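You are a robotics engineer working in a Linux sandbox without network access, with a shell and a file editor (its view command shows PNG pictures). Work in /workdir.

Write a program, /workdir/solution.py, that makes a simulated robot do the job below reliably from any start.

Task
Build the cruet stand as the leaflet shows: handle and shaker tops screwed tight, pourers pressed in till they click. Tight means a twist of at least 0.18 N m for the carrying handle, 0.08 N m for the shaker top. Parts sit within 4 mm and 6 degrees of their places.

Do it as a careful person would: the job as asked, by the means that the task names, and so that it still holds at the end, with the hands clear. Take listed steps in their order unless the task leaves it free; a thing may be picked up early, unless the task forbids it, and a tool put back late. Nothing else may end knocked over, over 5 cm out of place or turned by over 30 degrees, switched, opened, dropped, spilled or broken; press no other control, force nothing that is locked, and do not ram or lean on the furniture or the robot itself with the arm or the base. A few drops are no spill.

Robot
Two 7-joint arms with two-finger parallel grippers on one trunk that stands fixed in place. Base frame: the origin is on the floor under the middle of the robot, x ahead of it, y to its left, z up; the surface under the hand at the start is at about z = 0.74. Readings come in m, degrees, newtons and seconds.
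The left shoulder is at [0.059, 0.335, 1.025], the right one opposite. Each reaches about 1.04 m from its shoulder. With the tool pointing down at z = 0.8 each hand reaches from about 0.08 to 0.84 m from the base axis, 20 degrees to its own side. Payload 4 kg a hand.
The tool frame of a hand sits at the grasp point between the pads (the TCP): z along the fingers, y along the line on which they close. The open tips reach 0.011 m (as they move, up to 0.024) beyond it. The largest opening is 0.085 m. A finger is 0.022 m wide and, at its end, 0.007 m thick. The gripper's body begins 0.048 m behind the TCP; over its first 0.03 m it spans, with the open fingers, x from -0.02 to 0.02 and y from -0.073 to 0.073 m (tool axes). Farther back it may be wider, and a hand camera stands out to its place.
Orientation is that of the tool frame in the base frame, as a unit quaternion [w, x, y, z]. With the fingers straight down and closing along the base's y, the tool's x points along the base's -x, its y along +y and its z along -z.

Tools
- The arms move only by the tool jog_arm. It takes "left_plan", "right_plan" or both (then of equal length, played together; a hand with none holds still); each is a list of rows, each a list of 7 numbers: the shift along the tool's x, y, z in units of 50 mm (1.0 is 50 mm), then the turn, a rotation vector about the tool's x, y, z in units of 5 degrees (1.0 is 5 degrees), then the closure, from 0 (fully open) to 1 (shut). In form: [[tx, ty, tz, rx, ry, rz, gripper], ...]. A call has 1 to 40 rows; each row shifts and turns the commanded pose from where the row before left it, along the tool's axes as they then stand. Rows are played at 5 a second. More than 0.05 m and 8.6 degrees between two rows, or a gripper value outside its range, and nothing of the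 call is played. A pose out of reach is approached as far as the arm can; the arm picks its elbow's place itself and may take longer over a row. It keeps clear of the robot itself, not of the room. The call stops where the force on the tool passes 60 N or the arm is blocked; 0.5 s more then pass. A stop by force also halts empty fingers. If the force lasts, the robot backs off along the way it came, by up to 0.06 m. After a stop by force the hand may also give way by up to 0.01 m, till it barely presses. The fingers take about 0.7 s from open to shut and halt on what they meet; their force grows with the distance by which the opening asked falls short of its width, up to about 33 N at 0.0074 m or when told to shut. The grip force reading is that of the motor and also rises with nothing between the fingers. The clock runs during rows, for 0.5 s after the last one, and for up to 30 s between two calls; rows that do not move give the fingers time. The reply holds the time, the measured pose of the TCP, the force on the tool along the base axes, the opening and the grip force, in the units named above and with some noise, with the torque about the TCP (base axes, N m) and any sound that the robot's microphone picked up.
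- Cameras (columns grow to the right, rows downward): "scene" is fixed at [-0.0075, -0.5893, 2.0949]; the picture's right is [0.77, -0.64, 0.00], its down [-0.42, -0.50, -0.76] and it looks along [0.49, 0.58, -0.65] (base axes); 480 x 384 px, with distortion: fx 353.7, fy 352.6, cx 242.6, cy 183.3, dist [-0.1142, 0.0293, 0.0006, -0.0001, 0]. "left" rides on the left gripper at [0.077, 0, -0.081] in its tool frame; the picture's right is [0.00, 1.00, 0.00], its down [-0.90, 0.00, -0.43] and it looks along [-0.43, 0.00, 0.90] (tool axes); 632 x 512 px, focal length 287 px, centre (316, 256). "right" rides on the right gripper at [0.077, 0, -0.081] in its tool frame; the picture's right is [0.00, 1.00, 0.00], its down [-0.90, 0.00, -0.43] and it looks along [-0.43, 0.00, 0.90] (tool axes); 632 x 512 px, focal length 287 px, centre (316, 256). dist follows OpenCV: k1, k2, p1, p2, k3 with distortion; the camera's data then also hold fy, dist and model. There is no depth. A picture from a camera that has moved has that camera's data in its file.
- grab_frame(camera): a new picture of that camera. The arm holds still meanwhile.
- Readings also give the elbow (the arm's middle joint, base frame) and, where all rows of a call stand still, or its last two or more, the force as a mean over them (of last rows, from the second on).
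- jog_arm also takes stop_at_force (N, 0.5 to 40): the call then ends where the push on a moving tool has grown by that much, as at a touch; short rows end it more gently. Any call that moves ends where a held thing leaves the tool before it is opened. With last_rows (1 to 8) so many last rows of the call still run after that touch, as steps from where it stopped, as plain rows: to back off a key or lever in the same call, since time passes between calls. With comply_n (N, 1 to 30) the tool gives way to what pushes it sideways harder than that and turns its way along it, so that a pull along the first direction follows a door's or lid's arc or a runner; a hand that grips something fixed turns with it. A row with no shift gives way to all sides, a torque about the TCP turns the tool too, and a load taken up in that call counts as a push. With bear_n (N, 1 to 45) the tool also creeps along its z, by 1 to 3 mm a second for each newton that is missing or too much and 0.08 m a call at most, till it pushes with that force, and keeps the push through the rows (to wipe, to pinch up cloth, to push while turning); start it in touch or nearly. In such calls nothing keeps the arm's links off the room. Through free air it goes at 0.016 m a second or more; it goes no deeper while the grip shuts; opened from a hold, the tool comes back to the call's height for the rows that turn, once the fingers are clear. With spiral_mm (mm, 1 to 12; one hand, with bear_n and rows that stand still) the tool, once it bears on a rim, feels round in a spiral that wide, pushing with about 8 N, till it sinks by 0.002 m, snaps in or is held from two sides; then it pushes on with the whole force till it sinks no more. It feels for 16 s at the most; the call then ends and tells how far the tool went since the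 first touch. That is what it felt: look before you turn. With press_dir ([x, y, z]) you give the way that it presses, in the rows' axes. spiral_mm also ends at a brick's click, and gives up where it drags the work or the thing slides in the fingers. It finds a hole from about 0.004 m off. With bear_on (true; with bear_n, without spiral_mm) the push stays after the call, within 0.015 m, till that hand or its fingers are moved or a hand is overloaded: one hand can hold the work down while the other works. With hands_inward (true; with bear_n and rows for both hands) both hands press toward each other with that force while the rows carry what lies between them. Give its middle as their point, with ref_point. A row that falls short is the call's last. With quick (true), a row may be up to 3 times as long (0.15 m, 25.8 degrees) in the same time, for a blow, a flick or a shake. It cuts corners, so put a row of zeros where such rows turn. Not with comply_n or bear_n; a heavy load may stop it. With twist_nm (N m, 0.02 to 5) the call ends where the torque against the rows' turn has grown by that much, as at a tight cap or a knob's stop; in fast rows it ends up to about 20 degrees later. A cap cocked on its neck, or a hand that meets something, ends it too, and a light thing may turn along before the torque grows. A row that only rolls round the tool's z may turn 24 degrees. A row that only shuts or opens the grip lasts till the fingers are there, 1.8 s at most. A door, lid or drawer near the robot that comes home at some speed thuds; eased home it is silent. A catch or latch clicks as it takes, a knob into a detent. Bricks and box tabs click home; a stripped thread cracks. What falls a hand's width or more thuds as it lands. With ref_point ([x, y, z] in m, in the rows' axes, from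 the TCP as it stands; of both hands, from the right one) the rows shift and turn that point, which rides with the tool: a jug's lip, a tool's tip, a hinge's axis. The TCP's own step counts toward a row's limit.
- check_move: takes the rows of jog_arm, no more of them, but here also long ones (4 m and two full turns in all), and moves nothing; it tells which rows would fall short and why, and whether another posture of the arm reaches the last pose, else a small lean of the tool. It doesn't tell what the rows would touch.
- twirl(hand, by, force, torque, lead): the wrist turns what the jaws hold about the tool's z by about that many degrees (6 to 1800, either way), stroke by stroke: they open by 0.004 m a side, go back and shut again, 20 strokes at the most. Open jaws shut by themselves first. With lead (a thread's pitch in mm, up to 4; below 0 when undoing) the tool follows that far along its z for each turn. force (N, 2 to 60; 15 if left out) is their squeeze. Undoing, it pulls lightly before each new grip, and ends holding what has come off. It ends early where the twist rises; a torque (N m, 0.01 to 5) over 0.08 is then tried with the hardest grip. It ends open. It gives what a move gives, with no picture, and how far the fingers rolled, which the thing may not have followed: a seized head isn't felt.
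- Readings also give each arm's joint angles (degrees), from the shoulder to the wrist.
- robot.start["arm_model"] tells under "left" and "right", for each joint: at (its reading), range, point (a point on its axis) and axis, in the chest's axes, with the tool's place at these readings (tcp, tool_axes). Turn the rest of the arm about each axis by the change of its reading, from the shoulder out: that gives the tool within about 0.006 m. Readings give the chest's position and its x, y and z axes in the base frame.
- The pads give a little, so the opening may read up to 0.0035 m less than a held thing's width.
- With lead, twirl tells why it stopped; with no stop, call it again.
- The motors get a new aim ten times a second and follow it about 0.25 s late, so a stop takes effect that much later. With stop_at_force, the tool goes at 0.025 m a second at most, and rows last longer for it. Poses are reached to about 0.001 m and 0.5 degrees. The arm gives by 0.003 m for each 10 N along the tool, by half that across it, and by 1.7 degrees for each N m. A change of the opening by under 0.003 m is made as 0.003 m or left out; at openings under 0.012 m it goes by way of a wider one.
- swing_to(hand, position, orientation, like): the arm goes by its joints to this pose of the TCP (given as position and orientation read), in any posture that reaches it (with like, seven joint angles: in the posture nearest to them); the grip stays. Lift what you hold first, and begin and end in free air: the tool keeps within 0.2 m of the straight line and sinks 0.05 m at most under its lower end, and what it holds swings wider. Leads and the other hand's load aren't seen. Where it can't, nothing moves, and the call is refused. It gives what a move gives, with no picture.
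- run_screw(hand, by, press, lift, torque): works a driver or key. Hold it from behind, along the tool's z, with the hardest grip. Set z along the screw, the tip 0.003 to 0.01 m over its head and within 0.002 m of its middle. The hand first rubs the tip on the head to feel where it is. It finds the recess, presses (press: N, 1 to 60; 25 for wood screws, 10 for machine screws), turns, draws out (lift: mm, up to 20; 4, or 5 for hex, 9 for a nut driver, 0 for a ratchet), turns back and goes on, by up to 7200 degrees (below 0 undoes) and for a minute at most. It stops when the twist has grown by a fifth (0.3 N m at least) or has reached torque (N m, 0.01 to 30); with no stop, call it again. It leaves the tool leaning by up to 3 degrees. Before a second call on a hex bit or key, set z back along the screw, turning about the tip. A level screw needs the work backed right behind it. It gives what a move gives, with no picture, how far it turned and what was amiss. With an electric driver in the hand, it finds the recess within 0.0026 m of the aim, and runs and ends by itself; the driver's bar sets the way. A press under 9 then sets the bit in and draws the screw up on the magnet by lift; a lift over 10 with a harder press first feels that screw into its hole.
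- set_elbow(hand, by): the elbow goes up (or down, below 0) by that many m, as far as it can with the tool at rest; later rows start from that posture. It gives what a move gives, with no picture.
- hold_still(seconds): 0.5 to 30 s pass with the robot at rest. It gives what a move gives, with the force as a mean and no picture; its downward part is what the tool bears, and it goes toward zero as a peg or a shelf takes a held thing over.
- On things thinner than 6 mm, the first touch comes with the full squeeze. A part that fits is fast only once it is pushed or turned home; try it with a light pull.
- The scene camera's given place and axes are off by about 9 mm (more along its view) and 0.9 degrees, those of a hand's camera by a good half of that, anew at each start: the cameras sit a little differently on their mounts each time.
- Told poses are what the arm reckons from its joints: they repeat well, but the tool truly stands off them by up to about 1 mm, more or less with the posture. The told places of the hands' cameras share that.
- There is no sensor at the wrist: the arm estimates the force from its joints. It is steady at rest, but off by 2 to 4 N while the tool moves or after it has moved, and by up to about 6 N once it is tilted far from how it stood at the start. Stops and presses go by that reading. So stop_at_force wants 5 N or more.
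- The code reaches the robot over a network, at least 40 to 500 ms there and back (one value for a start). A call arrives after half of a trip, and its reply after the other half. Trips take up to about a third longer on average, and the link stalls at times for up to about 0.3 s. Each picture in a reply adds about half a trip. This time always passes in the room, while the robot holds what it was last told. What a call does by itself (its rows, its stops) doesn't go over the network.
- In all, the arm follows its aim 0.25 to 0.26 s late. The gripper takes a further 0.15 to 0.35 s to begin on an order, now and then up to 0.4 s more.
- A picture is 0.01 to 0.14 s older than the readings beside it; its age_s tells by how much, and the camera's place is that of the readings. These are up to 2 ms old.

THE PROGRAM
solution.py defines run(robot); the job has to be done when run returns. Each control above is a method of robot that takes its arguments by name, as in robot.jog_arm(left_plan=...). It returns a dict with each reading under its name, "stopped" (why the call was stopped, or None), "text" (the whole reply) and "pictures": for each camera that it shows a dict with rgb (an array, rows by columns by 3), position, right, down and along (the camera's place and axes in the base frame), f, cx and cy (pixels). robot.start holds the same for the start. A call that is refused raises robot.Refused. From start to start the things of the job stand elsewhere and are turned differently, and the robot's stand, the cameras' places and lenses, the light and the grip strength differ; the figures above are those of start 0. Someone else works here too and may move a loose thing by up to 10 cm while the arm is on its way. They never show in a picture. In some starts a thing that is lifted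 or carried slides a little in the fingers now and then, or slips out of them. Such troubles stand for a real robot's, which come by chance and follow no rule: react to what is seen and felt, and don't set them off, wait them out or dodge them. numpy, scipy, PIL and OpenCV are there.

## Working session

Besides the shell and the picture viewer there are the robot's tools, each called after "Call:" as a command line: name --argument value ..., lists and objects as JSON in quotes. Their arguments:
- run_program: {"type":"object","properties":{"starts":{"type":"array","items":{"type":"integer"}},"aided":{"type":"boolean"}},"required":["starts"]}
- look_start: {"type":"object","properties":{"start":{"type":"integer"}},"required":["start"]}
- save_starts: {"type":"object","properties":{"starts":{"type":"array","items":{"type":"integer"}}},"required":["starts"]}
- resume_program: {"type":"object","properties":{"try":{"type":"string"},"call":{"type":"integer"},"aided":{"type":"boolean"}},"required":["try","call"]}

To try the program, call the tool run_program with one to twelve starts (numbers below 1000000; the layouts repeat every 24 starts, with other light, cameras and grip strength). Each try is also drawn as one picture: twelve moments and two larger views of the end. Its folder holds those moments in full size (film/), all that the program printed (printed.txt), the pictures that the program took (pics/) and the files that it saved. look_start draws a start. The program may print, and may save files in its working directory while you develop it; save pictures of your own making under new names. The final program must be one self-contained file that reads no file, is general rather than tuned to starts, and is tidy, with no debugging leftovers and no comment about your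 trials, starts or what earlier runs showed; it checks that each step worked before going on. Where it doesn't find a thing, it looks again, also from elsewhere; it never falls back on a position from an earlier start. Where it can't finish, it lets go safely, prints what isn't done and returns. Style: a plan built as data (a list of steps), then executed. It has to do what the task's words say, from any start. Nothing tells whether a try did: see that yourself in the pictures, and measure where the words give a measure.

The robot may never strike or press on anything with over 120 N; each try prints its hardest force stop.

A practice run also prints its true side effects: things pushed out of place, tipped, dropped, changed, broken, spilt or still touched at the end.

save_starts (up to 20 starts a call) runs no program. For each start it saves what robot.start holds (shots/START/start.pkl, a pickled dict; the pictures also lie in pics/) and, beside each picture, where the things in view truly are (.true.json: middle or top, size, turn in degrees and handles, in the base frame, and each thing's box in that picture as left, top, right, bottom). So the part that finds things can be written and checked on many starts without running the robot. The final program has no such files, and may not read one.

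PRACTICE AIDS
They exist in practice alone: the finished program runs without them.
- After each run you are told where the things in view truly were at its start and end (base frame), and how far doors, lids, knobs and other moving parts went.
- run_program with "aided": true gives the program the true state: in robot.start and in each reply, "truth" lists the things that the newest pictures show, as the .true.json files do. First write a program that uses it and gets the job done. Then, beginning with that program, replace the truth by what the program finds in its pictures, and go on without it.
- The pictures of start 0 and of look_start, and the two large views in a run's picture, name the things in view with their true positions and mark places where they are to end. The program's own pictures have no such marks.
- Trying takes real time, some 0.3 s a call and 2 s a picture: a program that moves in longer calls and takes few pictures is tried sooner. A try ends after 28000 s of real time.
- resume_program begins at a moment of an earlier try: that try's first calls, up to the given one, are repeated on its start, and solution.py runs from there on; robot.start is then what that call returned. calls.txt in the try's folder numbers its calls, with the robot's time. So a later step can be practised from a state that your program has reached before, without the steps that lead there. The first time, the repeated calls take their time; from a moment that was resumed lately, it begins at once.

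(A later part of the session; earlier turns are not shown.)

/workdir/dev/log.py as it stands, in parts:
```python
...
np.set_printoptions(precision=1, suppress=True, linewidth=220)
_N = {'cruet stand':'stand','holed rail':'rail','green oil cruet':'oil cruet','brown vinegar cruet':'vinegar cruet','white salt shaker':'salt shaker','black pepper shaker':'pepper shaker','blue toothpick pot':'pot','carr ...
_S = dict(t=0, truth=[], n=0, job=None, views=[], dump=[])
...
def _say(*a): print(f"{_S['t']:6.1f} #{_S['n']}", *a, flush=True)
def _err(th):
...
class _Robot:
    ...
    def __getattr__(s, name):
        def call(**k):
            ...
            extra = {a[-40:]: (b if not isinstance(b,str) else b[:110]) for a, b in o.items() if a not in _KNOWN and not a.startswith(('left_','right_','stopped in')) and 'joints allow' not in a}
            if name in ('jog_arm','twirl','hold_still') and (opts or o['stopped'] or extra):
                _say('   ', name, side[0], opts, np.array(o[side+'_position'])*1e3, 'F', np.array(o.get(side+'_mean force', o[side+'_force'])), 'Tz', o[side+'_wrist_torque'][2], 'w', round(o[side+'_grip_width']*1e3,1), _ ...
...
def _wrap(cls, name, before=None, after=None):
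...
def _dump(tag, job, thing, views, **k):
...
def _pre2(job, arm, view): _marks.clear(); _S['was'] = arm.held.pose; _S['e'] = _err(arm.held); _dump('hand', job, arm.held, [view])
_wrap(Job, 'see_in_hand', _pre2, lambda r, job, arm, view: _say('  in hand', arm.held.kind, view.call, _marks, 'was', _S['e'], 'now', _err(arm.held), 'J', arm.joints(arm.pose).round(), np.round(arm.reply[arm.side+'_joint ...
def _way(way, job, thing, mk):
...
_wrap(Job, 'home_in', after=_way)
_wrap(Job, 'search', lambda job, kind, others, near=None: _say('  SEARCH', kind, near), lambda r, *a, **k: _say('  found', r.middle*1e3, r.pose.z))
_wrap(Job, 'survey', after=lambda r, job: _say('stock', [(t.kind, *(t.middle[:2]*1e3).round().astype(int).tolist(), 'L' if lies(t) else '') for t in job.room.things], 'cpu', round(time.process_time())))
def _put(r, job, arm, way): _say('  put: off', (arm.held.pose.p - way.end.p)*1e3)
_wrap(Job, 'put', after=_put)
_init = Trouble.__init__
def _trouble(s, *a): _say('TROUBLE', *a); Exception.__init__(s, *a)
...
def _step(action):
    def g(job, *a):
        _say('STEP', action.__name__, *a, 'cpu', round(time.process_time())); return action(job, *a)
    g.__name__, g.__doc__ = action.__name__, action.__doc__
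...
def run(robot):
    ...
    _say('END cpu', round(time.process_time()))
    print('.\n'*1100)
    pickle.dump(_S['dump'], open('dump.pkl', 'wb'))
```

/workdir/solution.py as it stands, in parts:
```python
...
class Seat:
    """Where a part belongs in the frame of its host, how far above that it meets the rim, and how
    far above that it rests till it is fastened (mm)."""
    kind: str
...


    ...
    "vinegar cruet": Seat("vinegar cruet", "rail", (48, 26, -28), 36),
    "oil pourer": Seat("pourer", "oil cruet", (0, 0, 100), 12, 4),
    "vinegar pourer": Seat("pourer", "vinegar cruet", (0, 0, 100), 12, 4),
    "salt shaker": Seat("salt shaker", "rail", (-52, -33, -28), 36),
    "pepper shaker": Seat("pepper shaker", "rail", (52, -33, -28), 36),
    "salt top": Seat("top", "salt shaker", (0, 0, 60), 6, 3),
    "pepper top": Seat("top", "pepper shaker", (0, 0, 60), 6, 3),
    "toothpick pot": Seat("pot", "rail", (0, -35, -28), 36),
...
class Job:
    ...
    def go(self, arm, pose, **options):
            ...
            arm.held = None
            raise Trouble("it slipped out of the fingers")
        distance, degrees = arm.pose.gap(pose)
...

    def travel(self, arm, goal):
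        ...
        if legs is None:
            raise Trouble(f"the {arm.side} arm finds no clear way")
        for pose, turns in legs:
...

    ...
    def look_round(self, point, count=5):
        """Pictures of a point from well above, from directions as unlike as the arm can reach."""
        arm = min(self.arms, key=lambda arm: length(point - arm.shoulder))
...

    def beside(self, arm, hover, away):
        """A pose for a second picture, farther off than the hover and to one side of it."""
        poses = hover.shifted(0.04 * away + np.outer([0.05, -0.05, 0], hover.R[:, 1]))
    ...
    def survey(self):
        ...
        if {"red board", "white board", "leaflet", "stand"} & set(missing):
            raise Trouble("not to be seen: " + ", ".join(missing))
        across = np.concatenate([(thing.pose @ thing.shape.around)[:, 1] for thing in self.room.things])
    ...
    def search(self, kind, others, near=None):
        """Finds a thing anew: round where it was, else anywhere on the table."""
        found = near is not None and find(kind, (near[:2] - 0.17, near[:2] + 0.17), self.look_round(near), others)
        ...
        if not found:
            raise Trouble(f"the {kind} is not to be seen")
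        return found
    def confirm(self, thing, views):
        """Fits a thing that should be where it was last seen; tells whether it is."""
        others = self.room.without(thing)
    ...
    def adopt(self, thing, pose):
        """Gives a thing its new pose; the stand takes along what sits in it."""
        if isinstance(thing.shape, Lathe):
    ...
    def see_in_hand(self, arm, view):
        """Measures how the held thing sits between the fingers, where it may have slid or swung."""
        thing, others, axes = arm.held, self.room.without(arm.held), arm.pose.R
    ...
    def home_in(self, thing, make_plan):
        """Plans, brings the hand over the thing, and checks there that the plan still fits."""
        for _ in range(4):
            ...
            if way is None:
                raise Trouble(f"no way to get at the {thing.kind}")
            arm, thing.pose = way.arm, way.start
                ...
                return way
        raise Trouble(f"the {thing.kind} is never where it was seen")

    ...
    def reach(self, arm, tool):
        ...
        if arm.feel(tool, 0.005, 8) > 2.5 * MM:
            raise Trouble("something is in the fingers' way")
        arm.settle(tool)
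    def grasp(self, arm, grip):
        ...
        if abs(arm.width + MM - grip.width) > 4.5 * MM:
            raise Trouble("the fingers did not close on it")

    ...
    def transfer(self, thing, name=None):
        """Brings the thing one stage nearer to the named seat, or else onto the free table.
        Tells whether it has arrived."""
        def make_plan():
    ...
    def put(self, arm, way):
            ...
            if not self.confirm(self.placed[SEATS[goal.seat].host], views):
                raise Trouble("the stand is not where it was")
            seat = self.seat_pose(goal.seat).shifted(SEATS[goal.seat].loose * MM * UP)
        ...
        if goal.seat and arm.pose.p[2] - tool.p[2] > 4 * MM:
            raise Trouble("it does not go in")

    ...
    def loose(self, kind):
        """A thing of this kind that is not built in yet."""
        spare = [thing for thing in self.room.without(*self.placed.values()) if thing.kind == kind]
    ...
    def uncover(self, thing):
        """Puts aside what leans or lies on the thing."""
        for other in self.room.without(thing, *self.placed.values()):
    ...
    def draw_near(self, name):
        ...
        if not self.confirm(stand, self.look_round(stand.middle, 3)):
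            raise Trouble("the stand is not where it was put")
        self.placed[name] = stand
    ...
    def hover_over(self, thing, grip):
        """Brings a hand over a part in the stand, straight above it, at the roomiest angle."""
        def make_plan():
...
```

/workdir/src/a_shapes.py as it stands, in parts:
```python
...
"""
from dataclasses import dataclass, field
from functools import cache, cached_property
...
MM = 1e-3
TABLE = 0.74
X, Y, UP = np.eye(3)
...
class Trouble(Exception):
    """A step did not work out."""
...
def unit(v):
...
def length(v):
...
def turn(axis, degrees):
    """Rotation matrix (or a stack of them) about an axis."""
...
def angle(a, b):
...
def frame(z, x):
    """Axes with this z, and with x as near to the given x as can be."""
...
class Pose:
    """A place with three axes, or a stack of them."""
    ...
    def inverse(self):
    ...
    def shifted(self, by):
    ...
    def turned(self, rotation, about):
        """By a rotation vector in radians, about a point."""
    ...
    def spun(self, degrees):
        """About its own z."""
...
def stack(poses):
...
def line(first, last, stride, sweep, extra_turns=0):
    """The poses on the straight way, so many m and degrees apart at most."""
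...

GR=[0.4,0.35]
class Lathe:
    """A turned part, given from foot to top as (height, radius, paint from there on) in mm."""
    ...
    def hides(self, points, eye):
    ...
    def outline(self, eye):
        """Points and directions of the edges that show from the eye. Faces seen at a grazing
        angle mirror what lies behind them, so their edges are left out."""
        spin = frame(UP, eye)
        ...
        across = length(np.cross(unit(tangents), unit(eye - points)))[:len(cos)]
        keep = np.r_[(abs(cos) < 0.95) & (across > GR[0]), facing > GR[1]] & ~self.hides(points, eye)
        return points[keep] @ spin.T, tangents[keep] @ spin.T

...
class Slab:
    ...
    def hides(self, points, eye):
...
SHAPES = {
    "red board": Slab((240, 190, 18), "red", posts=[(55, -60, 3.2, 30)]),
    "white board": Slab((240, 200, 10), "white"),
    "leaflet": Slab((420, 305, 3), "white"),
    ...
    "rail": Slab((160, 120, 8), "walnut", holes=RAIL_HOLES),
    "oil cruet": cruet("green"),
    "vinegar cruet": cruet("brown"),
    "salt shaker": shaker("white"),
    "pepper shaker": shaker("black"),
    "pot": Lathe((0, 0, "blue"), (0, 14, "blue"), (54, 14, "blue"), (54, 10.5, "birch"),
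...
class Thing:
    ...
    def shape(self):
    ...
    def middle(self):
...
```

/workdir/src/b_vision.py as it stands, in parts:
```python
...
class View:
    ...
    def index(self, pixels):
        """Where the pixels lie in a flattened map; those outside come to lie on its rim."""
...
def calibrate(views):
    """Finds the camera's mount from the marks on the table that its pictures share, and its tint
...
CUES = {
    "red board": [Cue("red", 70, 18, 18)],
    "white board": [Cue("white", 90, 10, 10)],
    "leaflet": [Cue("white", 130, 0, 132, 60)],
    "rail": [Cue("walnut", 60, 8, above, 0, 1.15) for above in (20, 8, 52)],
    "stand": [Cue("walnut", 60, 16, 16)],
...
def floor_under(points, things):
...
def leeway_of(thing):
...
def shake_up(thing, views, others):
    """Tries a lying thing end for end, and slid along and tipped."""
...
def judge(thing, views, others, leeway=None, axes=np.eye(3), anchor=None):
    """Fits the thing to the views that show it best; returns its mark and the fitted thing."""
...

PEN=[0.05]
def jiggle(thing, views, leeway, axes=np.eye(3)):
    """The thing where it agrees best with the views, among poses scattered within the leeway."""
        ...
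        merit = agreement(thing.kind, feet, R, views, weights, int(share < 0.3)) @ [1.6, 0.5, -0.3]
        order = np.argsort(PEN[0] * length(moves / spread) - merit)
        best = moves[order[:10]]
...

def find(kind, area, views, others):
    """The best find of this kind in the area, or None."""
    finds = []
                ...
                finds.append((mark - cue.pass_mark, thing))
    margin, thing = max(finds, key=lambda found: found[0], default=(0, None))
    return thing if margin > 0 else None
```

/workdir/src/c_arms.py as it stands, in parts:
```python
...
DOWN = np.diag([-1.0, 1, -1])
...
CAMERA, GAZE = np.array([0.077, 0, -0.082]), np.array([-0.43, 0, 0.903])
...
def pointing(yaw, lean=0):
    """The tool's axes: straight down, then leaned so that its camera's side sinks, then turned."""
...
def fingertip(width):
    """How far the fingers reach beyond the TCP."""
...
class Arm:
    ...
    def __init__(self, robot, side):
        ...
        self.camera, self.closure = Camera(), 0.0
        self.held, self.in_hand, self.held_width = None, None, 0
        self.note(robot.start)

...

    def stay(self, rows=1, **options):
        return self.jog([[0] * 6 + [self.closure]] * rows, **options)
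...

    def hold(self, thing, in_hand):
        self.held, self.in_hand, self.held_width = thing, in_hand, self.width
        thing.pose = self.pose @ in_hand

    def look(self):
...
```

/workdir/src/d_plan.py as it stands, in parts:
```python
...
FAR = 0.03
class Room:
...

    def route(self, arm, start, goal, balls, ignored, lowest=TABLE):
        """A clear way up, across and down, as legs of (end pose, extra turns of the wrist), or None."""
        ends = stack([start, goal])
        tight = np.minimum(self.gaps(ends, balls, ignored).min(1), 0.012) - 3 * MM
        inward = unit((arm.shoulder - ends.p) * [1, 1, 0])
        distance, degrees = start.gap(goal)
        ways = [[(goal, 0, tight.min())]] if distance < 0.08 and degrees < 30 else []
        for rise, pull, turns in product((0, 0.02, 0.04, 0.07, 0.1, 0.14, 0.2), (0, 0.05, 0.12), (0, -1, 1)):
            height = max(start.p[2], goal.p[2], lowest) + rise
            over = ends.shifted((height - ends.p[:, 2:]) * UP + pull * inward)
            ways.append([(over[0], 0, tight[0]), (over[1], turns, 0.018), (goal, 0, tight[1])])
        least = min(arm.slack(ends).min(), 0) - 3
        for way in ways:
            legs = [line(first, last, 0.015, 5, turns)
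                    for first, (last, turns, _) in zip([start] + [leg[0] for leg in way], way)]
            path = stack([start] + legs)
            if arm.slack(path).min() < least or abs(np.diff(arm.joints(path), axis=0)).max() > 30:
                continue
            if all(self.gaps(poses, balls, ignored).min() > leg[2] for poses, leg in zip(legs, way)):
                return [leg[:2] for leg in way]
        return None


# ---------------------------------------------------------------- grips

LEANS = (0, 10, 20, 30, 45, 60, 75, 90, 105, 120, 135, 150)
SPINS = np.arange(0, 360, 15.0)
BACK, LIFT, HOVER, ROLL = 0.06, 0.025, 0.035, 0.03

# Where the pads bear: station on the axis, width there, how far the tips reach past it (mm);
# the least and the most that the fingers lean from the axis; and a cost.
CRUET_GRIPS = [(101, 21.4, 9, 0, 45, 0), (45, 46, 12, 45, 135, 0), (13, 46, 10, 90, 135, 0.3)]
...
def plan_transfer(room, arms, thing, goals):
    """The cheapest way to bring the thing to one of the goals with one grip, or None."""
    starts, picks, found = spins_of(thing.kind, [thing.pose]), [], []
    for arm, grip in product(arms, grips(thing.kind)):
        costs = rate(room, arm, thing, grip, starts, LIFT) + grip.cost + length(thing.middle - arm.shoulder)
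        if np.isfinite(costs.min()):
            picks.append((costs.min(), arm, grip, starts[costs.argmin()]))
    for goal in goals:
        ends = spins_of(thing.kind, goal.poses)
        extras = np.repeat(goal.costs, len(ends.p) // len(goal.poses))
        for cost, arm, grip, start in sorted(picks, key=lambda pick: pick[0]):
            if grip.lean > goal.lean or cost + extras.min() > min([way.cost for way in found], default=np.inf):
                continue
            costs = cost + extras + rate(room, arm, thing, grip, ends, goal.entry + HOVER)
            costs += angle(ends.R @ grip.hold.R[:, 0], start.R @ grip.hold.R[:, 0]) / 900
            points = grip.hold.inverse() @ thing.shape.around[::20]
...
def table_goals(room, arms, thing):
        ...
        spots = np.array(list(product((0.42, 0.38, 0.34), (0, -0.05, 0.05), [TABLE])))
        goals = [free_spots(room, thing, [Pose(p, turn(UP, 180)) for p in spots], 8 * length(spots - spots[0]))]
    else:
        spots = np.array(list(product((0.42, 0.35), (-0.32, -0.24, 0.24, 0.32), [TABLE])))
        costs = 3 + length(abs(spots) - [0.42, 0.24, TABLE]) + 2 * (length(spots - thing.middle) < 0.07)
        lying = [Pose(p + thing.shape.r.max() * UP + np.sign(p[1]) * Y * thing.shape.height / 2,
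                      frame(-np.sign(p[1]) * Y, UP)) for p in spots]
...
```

```bash
cd /workdir && python3 - <<'E'
s=open('src/a_shapes.py').read()
s=s.replace("GR=[0.4,0.35]\n","")
s=s.replace('''        keep = np.r_[(abs(cos) < 0.95) & (across > GR[0]), facing > GR[1]] & ~self.hides(points, eye)
''','''        grazing = 0.37 if length(eye - self.middle) > 0.22 else 0.18
        keep = np.r_[(abs(cos) < 0.95) & (across > grazing), facing > grazing] & ~self.hides(points, eye)
''')
s=s.replace('''Faces seen at a grazing
        angle mirror what lies behind them, so their edges are left out."""''','''Faces seen at a grazing
        angle mirror what lies behind them, so their edges are left out, the more from afar."""''')
open('src/a_shapes.py','w').write(s)

s=open('src/b_vision.py').read()
s=s.replace("PEN=[0.05]\n","").replace("PEN[0] *","0.05 *")
s=s.replace('''def find(kind, area, views, others):
    """The best find of this kind in the area, or None."""''','''def find(kind, area, views, others, lenience=0):
    """The best find of this kind in the area, or None."""''').replace("return thing if margin > 0 else None","return thing if margin > -lenience else None")
s=s.replace("default=(0, None))","default=(-1, None))")
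open('src/b_vision.py','w').write(s)

s=open('src/c_arms.py').read()
s=s.replace('''        self.held, self.in_hand, self.held_width = None, None, 0
''','''        self.held, self.grip, self.in_hand = None, None, None
''')
s=s.replace('''    def hold(self, thing, in_hand):
        self.held, self.in_hand, self.held_width = thing, in_hand, self.width
        thing.pose = self.pose @ in_hand
''','''    def hold(self, thing, grip):
        self.held, self.grip, self.in_hand = thing, grip, grip.hold.inverse()
        thing.pose = self.pose @ self.in_hand
''')
s=s.replace('''    def stay(self''','''    def raise_elbow(self):
        self.note(self.robot.set_elbow(hand=self.side, by=0.3))

    def stay(self''')
open('src/c_arms.py','w').write(s)

s=open('src/d_plan.py').read()
a=s.index("    def route("); b=s.index("# ---------------------------------------------------------------- grips")
s=s[:a]+'''    def route(self, arm, start, goal, balls, ignored, lowest=TABLE):
        """A clear way up, across and down, as legs of (end pose, extra turns of the wrist), or None."""
        ends = stack([start, goal])
        tight = np.minimum(self.gaps(ends, balls, ignored).min(1), 0.012) - 3 * MM
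        least = min(arm.slack(ends).min(), 0) - 3

        def clear(first, last, margin, turns=0):
            path = stack([first, line(first, last, 0.015, 5, turns)])
            return (arm.slack(path).min() > least and abs(np.diff(arm.joints(path), axis=0)).max() < 30
                    and self.gaps(path, balls, ignored).min() > margin)

        def above(end, margin, height, pull):
            for lower, upright in product((0, 0.06, 0.12), (0, 1)):
                shift = max(height - lower - end.p[2], 0) * UP + pull * unit((arm.shoulder - end.p) * [1, 1, 0])
                pose = end.turned(upright * np.cross(end.z, -UP), end.p).shifted(shift)
                if clear(end, pose, margin):
                    return pose
            return None

        distance, degrees = start.gap(goal)
        if distance < 0.08 and degrees < 30 and clear(start, goal, tight.min()):
            return [(goal, 0)]
        for rise, pull in product((0, 0.02, 0.04, 0.07, 0.1, 0.14, 0.2), (0, 0.05, 0.12)):
            first, last = (above(ends[i], tight[i], max(*ends.p[:, 2], lowest) + rise, pull) for i in (0, 1))
            for turns in (0, -1, 1) if first and last else ():
                if clear(first, last, 0.018, turns):
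                    return [(first, 0), (last, turns), (goal, 0)]
        return None


'''+s[b:]
s=s.replace('''    starts, picks, found = spins_of(thing.kind, [thing.pose]), [], []
''','''    starts, picks = spins_of(thing.kind, [thing.pose]), []
''')
s=s.replace('''            picks.append((costs.min(), arm, grip, starts[costs.argmin()]))
    for goal in goals:
''','''            picks.append((costs.min(), arm, grip, starts[costs.argmin()]))
    return plan_put(room, thing, picks, goals)


def plan_put(room, thing, picks, goals):
    """The cheapest way to a goal from one of the picks: (cost, arm, grip, the thing's pose)."""
    found = []
    for goal in goals:
''')
s=s.replace('''        goals = [free_spots(room, thing, [Pose(p, turn(UP, 180)) for p in spots], 8 * length(spots - spots[0]))]
    else:''','''        goals = [free_spots(room, thing, [Pose(p, turn(UP, 180)) for p in spots], 8 * length(spots - spots[0]))]
    elif thing.kind == "rail":
        spots = np.array(list(product((0.4, 0.34), (-0.3, -0.22, 0.22, 0.3), [TABLE])))
        goals = [free_spots(room, thing, [Pose(p, turn(UP, 180)) for p in spots], np.full(len(spots), 20))]
    else:''')
open('src/d_plan.py','w').write(s)
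E
cat > src/e_job.py <<'E'


# ---------------------------------------------------------------- the job

@dataclass
class Seat:
    """Where a part belongs in the frame of its host, how far above that it meets the rim, and how
    far above that it rests till it is fastened (mm)."""
    kind: str
    host: str
    place: tuple
    entry: float
    loose: float = 0


SEATS = {
    "rail": Seat("rail", "stand", (0, 0, 44), 24),
    "handle": Seat("handle", "rail", (0, 26, 8), 16, 5),
    "oil cruet": Seat("oil cruet", "rail", (-48, 26, -28), 36),
    "vinegar cruet": Seat("vinegar cruet", "rail", (48, 26, -28), 36),
    "oil pourer": Seat("pourer", "oil cruet", (0, 0, 100), 12, 2),
    "vinegar pourer": Seat("pourer", "vinegar cruet", (0, 0, 100), 12, 2),
    "salt shaker": Seat("salt shaker", "rail", (-52, -33, -28), 36),
    "pepper shaker": Seat("pepper shaker", "rail", (52, -33, -28), 36),
    "salt top": Seat("top", "salt shaker", (0, 0, 60), 6, 3),
    "pepper top": Seat("top", "pepper shaker", (0, 0, 60), 6, 3),
    "toothpick pot": Seat("pot", "rail", (0, -35, -28), 36),
}
STOCK = list(CUES) + ["top", "pourer"]
WHOLE_TABLE = (0.22, -0.65), (0.96, 0.55)
BACK_OF_TABLE = (0.6, -0.5), (1.1, 0.5)
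# The left hand's poses for a survey (x, y, z, yaw, lean); the right hand mirrors them.
SURVEY = [(0.45, 0.28, 1.03, 12, 0), (0.66, 0.30, 1.02, 12, 8), (0.60, 0.08, 1.02, 10, 5), (0.62, 0.16, 1.0, 90, 0),
          (0.66, 0.38, 1.0, 90, 0), (0.48, 0.12, 1.0, 180, 0), (0.58, 0.06, 1.0, 270, 0), (0.64, 0.28, 1.0, 270, 0)]
SECOND_SURVEY = [(0.70, 0.42, 0.98, 30, 20), (0.68, 0.18, 0.98, 30, 15), (0.42, 0.36, 0.98, 120, -15),
                 (0.60, 0.32, 0.98, 150, -15), (0.56, 0.12, 0.98, 200, -15), (0.40, 0.14, 1.0, 230, -15)]
CONFIRMED = 0.7
OVERHEAD = TABLE + 0.19
TRIES = 5


def backed(tool):
    return tool.shifted(-BACK * tool.z)


def lies(thing):
    return isinstance(thing.shape, Lathe) and abs(thing.pose.z[2]) < 0.7


def grip_from_above(kind):
    return next(grip for grip in grips(kind) if grip.lean == 0)


class Job:
    def __init__(self, robot):
        self.robot, self.room, self.placed, self.lost = robot, Room(), {}, []
        self.arms = [Arm(robot, "left"), Arm(robot, "right")]

    # -------- getting about

    def check_hold(self, arm):
        if arm.held and arm.width < arm.grip.width / 2:
            self.lost.append(arm.held)
            arm.held = None
            raise Trouble("it slipped out of the fingers")

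    def arrives(self, arm, pose, **options):
        stopped = arm.move(pose, **options)
        self.check_hold(arm)
        distance, degrees = arm.pose.gap(pose)
        if distance < 0.008 and degrees < 4:
            return True
        if stopped:
            raise Trouble(f"the {arm.side} arm was stopped: {stopped}")
        arm.raise_elbow()
        return False

    def go(self, arm, pose, **options):
        if not any(self.arrives(arm, pose, **options) for _ in range(2)):
            raise Trouble(f"the {arm.side} arm falls short")

    def travel(self, arm, goal):
        for other in self.arms:
            if other is not arm and goal is not arm.rest and other.pose.gap(other.rest)[0] > 0.02:
                self.travel(other, other.rest)
        for _ in range(4):
            legs = self.room.route(arm, arm.pose, goal, arm.balls(), arm.held, TABLE if arm.held else OVERHEAD)
            if legs is None:
                break
            if all(not turns and np.all(np.less(arm.pose.gap(pose), (2 * MM, 1)))
                   or self.arrives(arm, pose, stride=0.03 if arm.held else 0.045, extra_turns=turns)
                   for pose, turns in legs):
                return
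        raise Trouble(f"the {arm.side} arm finds no clear way")

    # -------- looking

    def sweep(self, poses):
        views = []
        for arm in self.arms:
            for x, y, z, yaw, lean in poses:
                self.travel(arm, Pose(np.array([x, arm.sign * y, z]), pointing(arm.sign * yaw, lean)))
                views.append(arm.look())
        return views

    def look_round(self, point, count=5):
        """Pictures of a point from well above, from directions as unlike as the arm can reach."""
        arm = min(self.arms, key=lambda arm: length(point - arm.shoulder))
        R = np.array([pointing(yaw, lean) for lean in (-22, 0, 20) for yaw in SPINS[::2]])
        tools = Pose(point - R @ (CAMERA + 0.3 * GAZE), R)
        tools = tools[(arm.slack(tools) > 3) & (self.room.gaps(tools, arm.balls(), None).min(1) > 0.025)]
        chosen, gazes, views = [0], tools.R @ GAZE, []
        for _ in range(min(count, len(gazes)) - 1):
            chosen.append(length(gazes[:, None] - gazes[chosen]).min(1).argmax())
        for i in sorted(chosen[:len(gazes)], key=lambda i: arm.joints(tools[i])[6]):
            self.travel(arm, tools[i])
            views.append(arm.look())
        return views

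    def beside(self, arm, hover, away):
        """A pose for a second picture, farther off than the hover and to one side of it."""
        poses = hover.shifted(0.04 * away + np.outer([0.05, -0.05, 0], hover.R[:, 1]))
        costs = self.room.crowding(poses, arm.balls(), arm.held, FAR) + [0, 0, 0.5] + 9 * (arm.slack(poses) < 0)
        return poses[costs.argmin()]

    def search(self, kind, others, near=None, lenience=0):
        """Finds a thing anew: round where it was, else anywhere on the table."""
        found, views = None, []
        if near is not None:
            views = self.look_round(np.r_[near[:2], TABLE + 0.03])
            found = views and find(kind, (near[:2] - 0.17, near[:2] + 0.17), views, others, lenience)
        for poses in (SURVEY, SECOND_SURVEY):
            if not found:
                views += self.sweep(poses)
                found = find(kind, WHOLE_TABLE, views, others, lenience)
        found = found or find(kind, WHOLE_TABLE, views, others, lenience + 0.2)
        if not found:
            raise Trouble(f"the {kind} is not to be seen")
        return found

    def find_lost(self):
        """Finds what has fallen or been moved; the stand is found with all that sits in it."""
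        for thing in list(self.lost):
            built, lenience = [], 0
            if thing in self.placed.values():
                built, lenience = list(self.placed.values()), 0.4
            sought = built[:2][-1] if built else thing
            others = self.room.without(*self.lost, *built)
            self.adopt(sought, self.search(sought.kind, others, sought.middle, lenience).pose)
            self.lost.remove(thing)

    def confirm(self, thing, views):
        """Fits a thing that should be where it was last seen; tells whether it is."""
        others = self.room.without(thing)
        trials = [thing, jiggle(thing, views, leeway_of(thing))] + (shake_up(thing, views, others) if lies(thing) else [])
        marks, fits = zip(*[judge(trial, views, others) for trial in trials])
        best = np.argmax(marks + 0.05 * np.eye(len(marks))[0])
        if marks[best] < CONFIRMED:
            return False
        fit = fits[best]
        gap = (fit.pose @ fit.shape.around)[:, 2].min() - floor_under(fit.middle, others)
        if lies(fit) and abs(gap) < 4 * MM:
            fit = judge(Thing(fit.kind, fit.pose.shifted(-gap * UP)), views, others, (4, 4, 0.1, 1, 1, 2))[1]
        self.adopt(thing, fit.pose)
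        return True

    def adopt(self, thing, pose):
        """Gives a thing its new pose; the stand takes along what sits in it."""
        if isinstance(thing.shape, Lathe):
            thing.pose = Pose(pose.p, frame(pose.z, thing.pose.R[:, 0]))
            return
        change = pose @ thing.pose.inverse()
        for part in self.placed.values() if thing in self.placed.values() else [thing]:
            part.pose = change @ part.pose

    def see_in_hand(self, arm, view):
        """Measures how the held thing sits between the fingers, where it may have slid or swung."""
        thing, others, axes = arm.held, self.room.without(arm.held), arm.pose.R
        roll = 2 if isinstance(thing.shape, Slab) else 0.3
        mark, fit = judge(thing, [view], others, (0.6, 0.3, 0.6, 0.3, 0.6, roll), axes)
        slid = jiggle(thing, [view], (5, 0.3, 6, 0.3, 7, roll), axes)
        slid_mark, slid = judge(slid, [view], others, (8, 0.3, 8, 0.3, 10, roll), axes, thing)
        self.adopt(thing, (slid if slid_mark > mark + 0.2 else fit).pose)
        arm.in_hand = arm.pose.inverse() @ thing.pose

    # -------- taking and putting

    def home_in(self, thing, make_plan):
        """Plans, brings the hand over the thing, and checks there that the plan still fits."""
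        for _ in range(5):
            self.find_lost()
            way = make_plan()
            if way is None:
                self.lost.append(thing)
                raise Trouble(f"no way to get at the {thing.kind}")
            arm, thing.pose = way.arm, way.start
            hover = backed(way.start @ way.grip.hold)
            self.travel(arm, self.beside(arm, hover, -hover.z))
            arm.open(way.grip.opening)
            views = [arm.look()]
            self.travel(arm, hover)
            if not self.confirm(thing, views + [arm.look()]):
                self.lost.append(thing)
                continue
            distance, degrees = thing.pose.gap(way.start)
            if distance < 0.008 and degrees < 8 and rate(self.room, arm, thing, way.grip, stack([thing.pose]), LIFT) < np.inf:
                return way
        raise Trouble(f"the {thing.kind} is never where it was seen")

    def reach(self, arm, tool):
        self.go(arm, backed(tool))
        arm.settle(backed(tool))
        if arm.feel(tool, 0.005, 8) > 2.5 * MM:
            raise Trouble("something is in the fingers' way")
        arm.settle(tool)

    def grasp(self, arm, grip):
        arm.shut()
        if abs(arm.width + MM - grip.width) > 4.5 * MM:
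            raise Trouble("the fingers did not close on it")

    def let_go(self, arm, opening):
        arm.open(opening)
        self.go(arm, backed(arm.pose), stride=0.012)

    def roll(self, thing, way):
        arm, tool = way.arm, thing.pose @ way.grip.hold
        along = way.end.p - way.start.p
        self.reach(arm, tool.shifted(2 * MM * UP))
        arm.move(tool.shifted(-MM * UP), 0.002)
        arm.move(arm.pose.shifted(2 * along), 0.002, bear_n=6)
        arm.move(arm.pose.shifted(0.008 * UP), 0.002)
        self.go(arm, backed(arm.pose))
        thing.pose = thing.pose.shifted(along)

    def seat_pose(self, name, loose=False):
        seat = SEATS[name]
        host = self.placed[seat.host].pose
        return Pose(host @ ((seat.place + loose * seat.loose * UP) * MM), host.R if seat.kind == "rail" else np.eye(3))

    def transfer(self, thing, name=None):
        """Brings the thing one stage nearer to the named seat, or else onto the free table.
        Tells whether it has arrived."""
        def make_plan():
            goals = table_goals(self.room, self.arms, thing)
            if name:
                entry = (SEATS[name].entry - SEATS[name].loose) * MM
                goals.insert(0, Goal([self.seat_pose(name, loose=True)], [0], entry, 20, name))
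            way = plan_transfer(self.room, self.arms, thing, goals)
            if lies(thing) and (way is None or way.grip.opening - way.grip.width < 7 * MM):
                return plan_roll(self.room, self.arms, thing) or way
            return way

        way = self.home_in(thing, make_plan)
        if way.goal is None:
            self.roll(thing, way)
            return False
        arm, tool = way.arm, thing.pose @ way.grip.hold
        self.reach(arm, tool)
        self.grasp(arm, way.grip)
        arm.hold(thing, way.grip)
        self.go(arm, tool.shifted(LIFT * UP), stride=0.01)
        self.put(way)
        return way.goal.seat == name

    def put(self, way):
        """Carries the held thing to the way's end, lowers it by touch and lets go."""
        arm, goal = way.arm, way.goal
        for _ in range(3):
            tool = self.aim(way)
            above = tool.shifted((goal.entry + 0.008) * UP)
            self.go(arm, above, stride=0.012)
            arm.settle(above)
            arm.feel(tool.shifted(-6 * MM * UP), 0.002, 6)
            short = np.clip(goal.entry / 2, 2 * MM, 8 * MM)
            if goal.seat and arm.pose.p[2] - tool.p[2] > short:
                arm.stay(2, bear_n=10, spiral_mm=4, press_dir=plain(-UP @ arm.pose.R))
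            self.check_hold(arm)
            if not goal.seat or arm.pose.p[2] - tool.p[2] < short:
                self.let_go(arm, way.grip.opening)
                return
            self.go(arm, Pose(np.r_[arm.pose.p[:2], above.p[2]], tool.R), stride=0.006)
        raise Trouble("it does not go in")

    def aim(self, way):
        """Hovers over the way's end; tells from the pictures where the tool has to go."""
        arm, goal, end, views = way.arm, way.goal, way.end, []
        hover = (end @ arm.in_hand.inverse()).shifted((goal.entry + HOVER) * UP)
        for pose in [self.beside(arm, hover, UP), hover] if goal.seat else [hover]:
            self.travel(arm, pose)
            views.append(arm.look())
        self.see_in_hand(arm, views[-1])
        if goal.seat:
            host = self.placed[SEATS[goal.seat].host]
            if not self.confirm(host, views):
                self.lost.append(host)
                raise Trouble("the stand is not where it was")
            seat = self.seat_pose(goal.seat, loose=True)
            end = seat if isinstance(arm.held.shape, Slab) else Pose(seat.p, end.R)
        return end @ arm.in_hand.inverse()

    def loose(self, kind):
        """A thing of this kind that is not built in yet."""
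        self.find_lost()
        spare = [thing for thing in self.room.without(*self.placed.values()) if thing.kind == kind]
        if not spare:
            spare = [self.search(kind, self.room.things)]
            self.room.things += spare
        return min(spare, key=lies)

    def bring(self, thing, name=None):
        if not any(self.transfer(thing, name) for _ in range(8)):
            raise Trouble(f"the {thing.kind} does not get any nearer")

    def uncover(self, thing):
        """Puts aside what leans or lies on the thing."""
        for other in self.room.without(thing, *self.placed.values()):
            below = other.pose @ other.shape.around - np.multiply.outer([[0.008], [0.016], [0.024]], UP)
            if isinstance(other.shape, Lathe) and thing.distance(below).min() < -3 * MM:
                self.bring(other)

    def sits(self, thing, seat, views):
        """Whether the pictures show the thing in its seat."""
        others, seated = self.room.without(thing), Thing(thing.kind, seat)
        leeway = (3, 3, 5, 2, 2, 2)
        mark, fit = max((judge(trial, views, others, leeway, anchor=seated) for trial in
                         (seated, jiggle(seated, views, leeway))), key=lambda found: found[0])
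        return mark > CONFIRMED and length(fit.middle - seated.middle) < 5 * MM and angle(fit.pose.z, UP) < 6

    def hover_over(self, thing, grip):
        """Brings a hand over a part in the stand, straight above it, at the roomiest angle."""
        def make_plan():
            poses = thing.pose.spun(SPINS)
            ways = [Transfer(cost + length(arm.pose.p - thing.middle), arm, grip, poses[i], None, None)
                    for arm in self.arms for i, cost in enumerate(rate(self.room, arm, thing, grip, poses, LIFT))
                    if cost < np.inf]
            return min(ways, key=lambda way: way.cost, default=None)
        return self.home_in(thing, make_plan).arm

    # -------- the steps

    def survey(self, _):
        for arm in self.arms[::-1]:
            arm.swing(arm.rest)
        views = self.sweep(SURVEY)
        for arm, own in zip(self.arms, (views[:len(SURVEY)], views[len(SURVEY):])):
            arm.camera = calibrate(own)
            for view in own:
                view.adopt(arm.camera)
        self.room.things, missing = [], list(STOCK)
        for more in ([], SECOND_SURVEY):
            views += self.sweep(more) if missing else []
            for kind in list(missing):
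                if thing := find(kind, BACK_OF_TABLE if kind == "leaflet" else WHOLE_TABLE, views, self.room.things):
                    self.room.things.append(thing)
                    missing.remove(kind)
        if {"red board", "white board", "leaflet", "stand"} & set(missing):
            raise Trouble("not to be seen: " + ", ".join(missing))
        across = np.concatenate([(thing.pose @ thing.shape.around)[:, 1] for thing in self.room.things])
        self.room.sides = across.min() - 0.06, across.max() + 0.06

    def draw_near(self, name):
        stand = self.loose(name)
        self.uncover(stand)
        self.bring(stand)
        stand.pose = Pose(np.r_[stand.pose.p[:2], TABLE], frame(UP, stand.pose.R[:, 0]))
        if not self.confirm(stand, self.look_round(stand.middle, 3)):
            self.lost.append(stand)
            raise Trouble("the stand is not where it was put")
        self.placed[name] = stand

    def set_in(self, name):
        thing = self.loose(SEATS[name].kind)
        self.uncover(thing)
        self.bring(thing, name)
        arm = min(self.arms, key=lambda arm: length(arm.pose.p - thing.middle))
        thing.pose, views = self.seat_pose(name, loose=True), [arm.look()]
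        self.travel(arm, self.beside(arm, arm.pose, UP))
        views.append(arm.look())
        if not (self.sits(thing, thing.pose, views) or self.sits(thing, thing.pose, self.look_round(thing.middle))):
            self.lost.append(thing)
            raise Trouble("it does not sit in its place")
        self.placed[name] = thing

    def screw_handle(self, name):
        handle, grip = self.placed[name], grip_from_above("handle")
        arm = self.hover_over(handle, grip)
        self.reach(arm, handle.pose @ grip.hold)
        for _ in range(3):
            stopped = arm.note(self.robot.twirl(hand=arm.side, by=1800, force=30, torque=0.28, lead=1.25))
            if stopped:
                break
        self.let_go(arm, grip.opening)
        handle.pose = self.seat_pose(name)

    def press_pourer(self, name):
        pourer = self.placed[name]
        grip = Grip(Pose((0.030 + fingertip(0.008)) * UP, DOWN), 0.008, 0.02, 0, 0)
        arm = self.hover_over(pourer, grip)
        self.reach(arm, pourer.pose @ grip.hold)
        arm.open(0.009)
        arm.move((pourer.pose @ grip.hold).shifted(-0.04 * UP), 0.002, stop_at_force=40)
        arm.move(pourer.pose @ grip.hold, 0.004)
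        self.let_go(arm, grip.opening)
        pourer.pose = self.seat_pose(name)

    def screw_top(self, name):
        top, grip = self.placed[name], grip_from_above("top")
        seat, spins = self.seat_pose(name), np.arange(0, 360, 5.0)
        runs = []
        for arm in self.arms:
            tools = seat.spun(spins) @ grip.hold
            free = (arm.slack(tools) > 0) & (self.room.gaps(tools, grip.balls, top).min(1) > 2 * MM)
            runs += [(np.argmin(np.r_[np.roll(free, -i)[:30], False]), arm.slack(tools[i]), i, arm) for i in range(len(spins))]
        count, _, first, arm = max(runs, key=lambda run: run[:2])
        stroke = 5.0 * (count - 1)
        start = Pose(top.pose.p, seat.spun(spins[first] + stroke).R)
        self.home_in(top, lambda: Transfer(0, arm, grip, Pose(top.pose.p, start.R), None, None))
        tool = top.pose @ grip.hold
        self.reach(arm, tool)
        for _ in range(int(np.ceil(900 / stroke))):
            self.grasp(arm, grip)
            arm.stay(3, bear_n=16)
            arm.move(arm.pose.spun(stroke), sweep=12, bear_n=16)
            arm.open(grip.opening)
            tool = Pose(np.r_[tool.p[:2], max(tool.p[2] - 2.5 * MM * stroke / 360, (seat @ grip.hold).p[2])], tool.R)
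            arm.move(Pose(tool.p, arm.pose.R))
            arm.move(tool, sweep=20)
        self.let_go(arm, grip.opening)
        top.pose = seat

    def stand_back(self, _):
        for arm in self.arms:
            self.travel(arm, arm.rest)

    # -------- when a step goes wrong

    def set_down(self, arm):
        """Puts what the hand holds on the free table."""
        thing = arm.held
        self.go(arm, arm.pose.shifted(max(0, TABLE + 0.06 - thing.pose.p[2]) * UP), stride=0.01)
        way = plan_put(self.room, thing, [(0, arm, arm.grip, thing.pose)], table_goals(self.room, self.arms, thing))
        if way is None:
            raise Trouble(f"no place to put the {thing.kind} down")
        self.put(way)

    def free_hand(self, arm):
        """Empties the hand and draws it back. What can't be carried off is lowered where it is."""
        if arm.held:
            with suppress(Trouble, self.robot.Refused):
                self.set_down(arm)
                return
        if arm.held:
            self.lost.append(arm.held)
            arm.feel(arm.pose.shifted((TABLE - arm.pose.p[2]) * UP), 0.004, 6)
        if arm.closure == 1 and arm.width > 2 * MM:
            arm.open(arm.width + 0.01)
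        if arm.pose.p[2] < OVERHEAD + 0.03:
            arm.move(backed(arm.pose), 0.012)

    def perform(self, action, name):
        """Tries a step till it works; tells whether it did."""
        for _ in range(TRIES):
            try:
                action(self, name)
                return True
            except (Trouble, self.robot.Refused) as trouble:
                print(f"{name}: {trouble}")
            for arm in self.arms:
                with suppress(Trouble, self.robot.Refused):
                    self.free_hand(arm)
        return False


PLAN = [
    (Job.survey, "table"),
    (Job.draw_near, "stand"),
    (Job.set_in, "rail"),
    (Job.set_in, "handle"),
    (Job.screw_handle, "handle"),
    (Job.set_in, "oil cruet"),
    (Job.set_in, "vinegar cruet"),
    (Job.set_in, "oil pourer"),
    (Job.press_pourer, "oil pourer"),
    (Job.set_in, "vinegar pourer"),
    (Job.press_pourer, "vinegar pourer"),
    (Job.set_in, "salt shaker"),
    (Job.set_in, "pepper shaker"),
    (Job.set_in, "salt top"),
    (Job.screw_top, "salt top"),
    (Job.set_in, "pepper top"),
    (Job.screw_top, "pepper top"),
    (Job.set_in, "toothpick pot"),
]


def run(robot):
    job, left = Job(robot), list(PLAN)
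    while left and job.perform(*left[0]):
        left.pop(0)
    job.perform(Job.stand_back, "arms")
    undone = [f"{action.__name__.replace('_', ' ')} ({name})" for action, name in left]
    print("Not done: " + ", ".join(undone) if undone else "The cruet stand is built.")
E
sed -i 's/^from dataclasses/from contextlib import suppress\nfrom dataclasses/' src/a_shapes.py
python3 - <<'E'
s=open('/workdir/dev/log.py').read()
s=s.replace("_wrap(Job, 'search', lambda job, kind, others, near=None: _say('  SEARCH', kind, near),","_wrap(Job, 'search', lambda job, kind, others, near=None, lenience=0: _say('  SEARCH', kind, near is not None and near*1e3),")
s=s.replace("_wrap(Job, 'survey', after=lambda r, job: _say('stock', [(t.kind, *(t.middle[:2]*1e3).round().astype(int).tolist(), 'L' if lies(t) else '') for t in job.room.things], 'cpu', round(time.process_time())))",
"def _stock(job): _say('stock', ' '.join(f\"{t.kind[:3]}{t.middle[0]*1e3:.0f},{t.middle[1]*1e3:.0f}{'L' if lies(t) else ''}\" for t in job.room.things[3:]))")
s=s.replace("""def _put(r, job, arm, way): _say('  put: off', (arm.held.pose.p - way.end.p)*1e3)
_wrap(Job, 'put', after=_put)
""","""def _pre3(job, thing, seat, views): _marks.clear(); _dump('sits', job, thing, views)
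_wrap(Job, 'sits', _pre3, lambda r, job, thing, seat, views: _say('  sits', thing.kind, [v.call for v in views], r, _marks, _err(thing)))
_wrap(Job, 'aim', after=lambda r, job, way: _say('  aim', r.p*1e3))
_wrap(Arm, 'raise_elbow', lambda arm: _say('  ELBOW', np.round(arm.reply[arm.side+'_joint angles']), arm.joints(arm.pose).round(), arm.pose.p*1e3), lambda r, arm: _say('   ->', np.round(arm.reply[arm.side+'_joint angles'])))
""")
s=s.replace(", 'J', arm.joints(arm.pose).round(), np.round(arm.reply[arm.side+'_joint angles'])))","))")
s=s.replace("        _say('STEP', action.__name__, *a, 'cpu', round(time.process_time())); return action(job, *a)","        if a == ('stand',): _stock(job)\n        _say('STEP', action.__name__, *a, 'cpu', round(time.process_time())); return action(job, *a)")
s=s.replace("if name in ('jog_arm','twirl','hold_still') and (opts or o['stopped'] or extra):","if name in ('jog_arm','twirl','hold_still') and (opts and opts != {'stop_at_force': 8} or o['stopped'] or extra):")
s=s.replace("    print('.\\n'*1100)","    pickle.dump(_S['dump'], open('dump.pkl', 'wb'))\n    print(' '*2500 + '.')")
s=s.replace("    print(' '*2500 + '.')\n    pickle.dump(_S['dump'], open('dump.pkl', 'wb'))","    print(' '*2500 + '.')")
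open('/workdir/dev/log.py','w').write(s)
E
tail -12 dev/log.py; dev/build.sh dev/log.py; python3 -m pyflakes solution.py 2>&1 | head; cd dev; python3 p1.py 7 22 23
```

```text
        if a == ('stand',): _stock(job)
        _say('STEP', action.__name__, *a, 'cpu', round(time.process_time())); return action(job, *a)
    g.__name__, g.__doc__ = action.__name__, action.__doc__
    return g
PLAN = [(_step(s[0]), *s[1:]) for s in PLAN]
_run = run
def run(robot):
    try: _run(_Robot(robot))
    except Exception: traceback.print_exc(file=__import__('sys').stdout)
    _say('END cpu', round(time.process_time()))
    pickle.dump(_S['dump'], open('dump.pkl', 'wb'))
    print(' '*2500 + '.')
1703 solution.py
python3.13: No module named pyflakes
{'stand': 336, 'rail': 6, 'oil cruet': 60, 'vinegar cruet': 60, 'salt shaker': 38, 'pepper shaker': 38, 'pot': 38, 'handle': 118, 'pourer': 34, 'top': 38}
7 13s standr25a0c1U|rai l48a0c1S|han l30a0c1S|oil r21a0c1S|vin r46a90l1c1L l46a45c2U l21a0c1S|p1 l21a0c2S|p2 l21a0c2S|sal l33a45c3U l33a10c1S|pep r33a0c2S|t1 r30a0c2S|t2 r30a0c2S|pot r28a0c1U r28a10c4S
22 14s standl25a10c1U|rai l48a0c1S|han l10a105l17c2L l10a60l30c2U l30a0c1S|oil r46a120l27c2L r46a60l30c2U l21a0c1S|vin r46a120l28c4L r46a60l30c2U l21a0c1S|p1 l21a0c2S|p2 l21a0c2S|sal r33a10c2S|pep r33a10c2S|t1 r30a0c2S|t2 r30a0c2S|pot r28a10c4S
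23 13s standl25a0c1U|rai l48a0c1S|han l30a0c1S|oil r46a105l12c1L r46a60l30c2U l21a0c1S|vin r21a10c1S|p1 FAIL|p2 l21a0c2S|sal r33a10c2S|pep r33a10c2S|t1 r30a0c2S|t2 r30a0c2S|pot r28a10c4S
```

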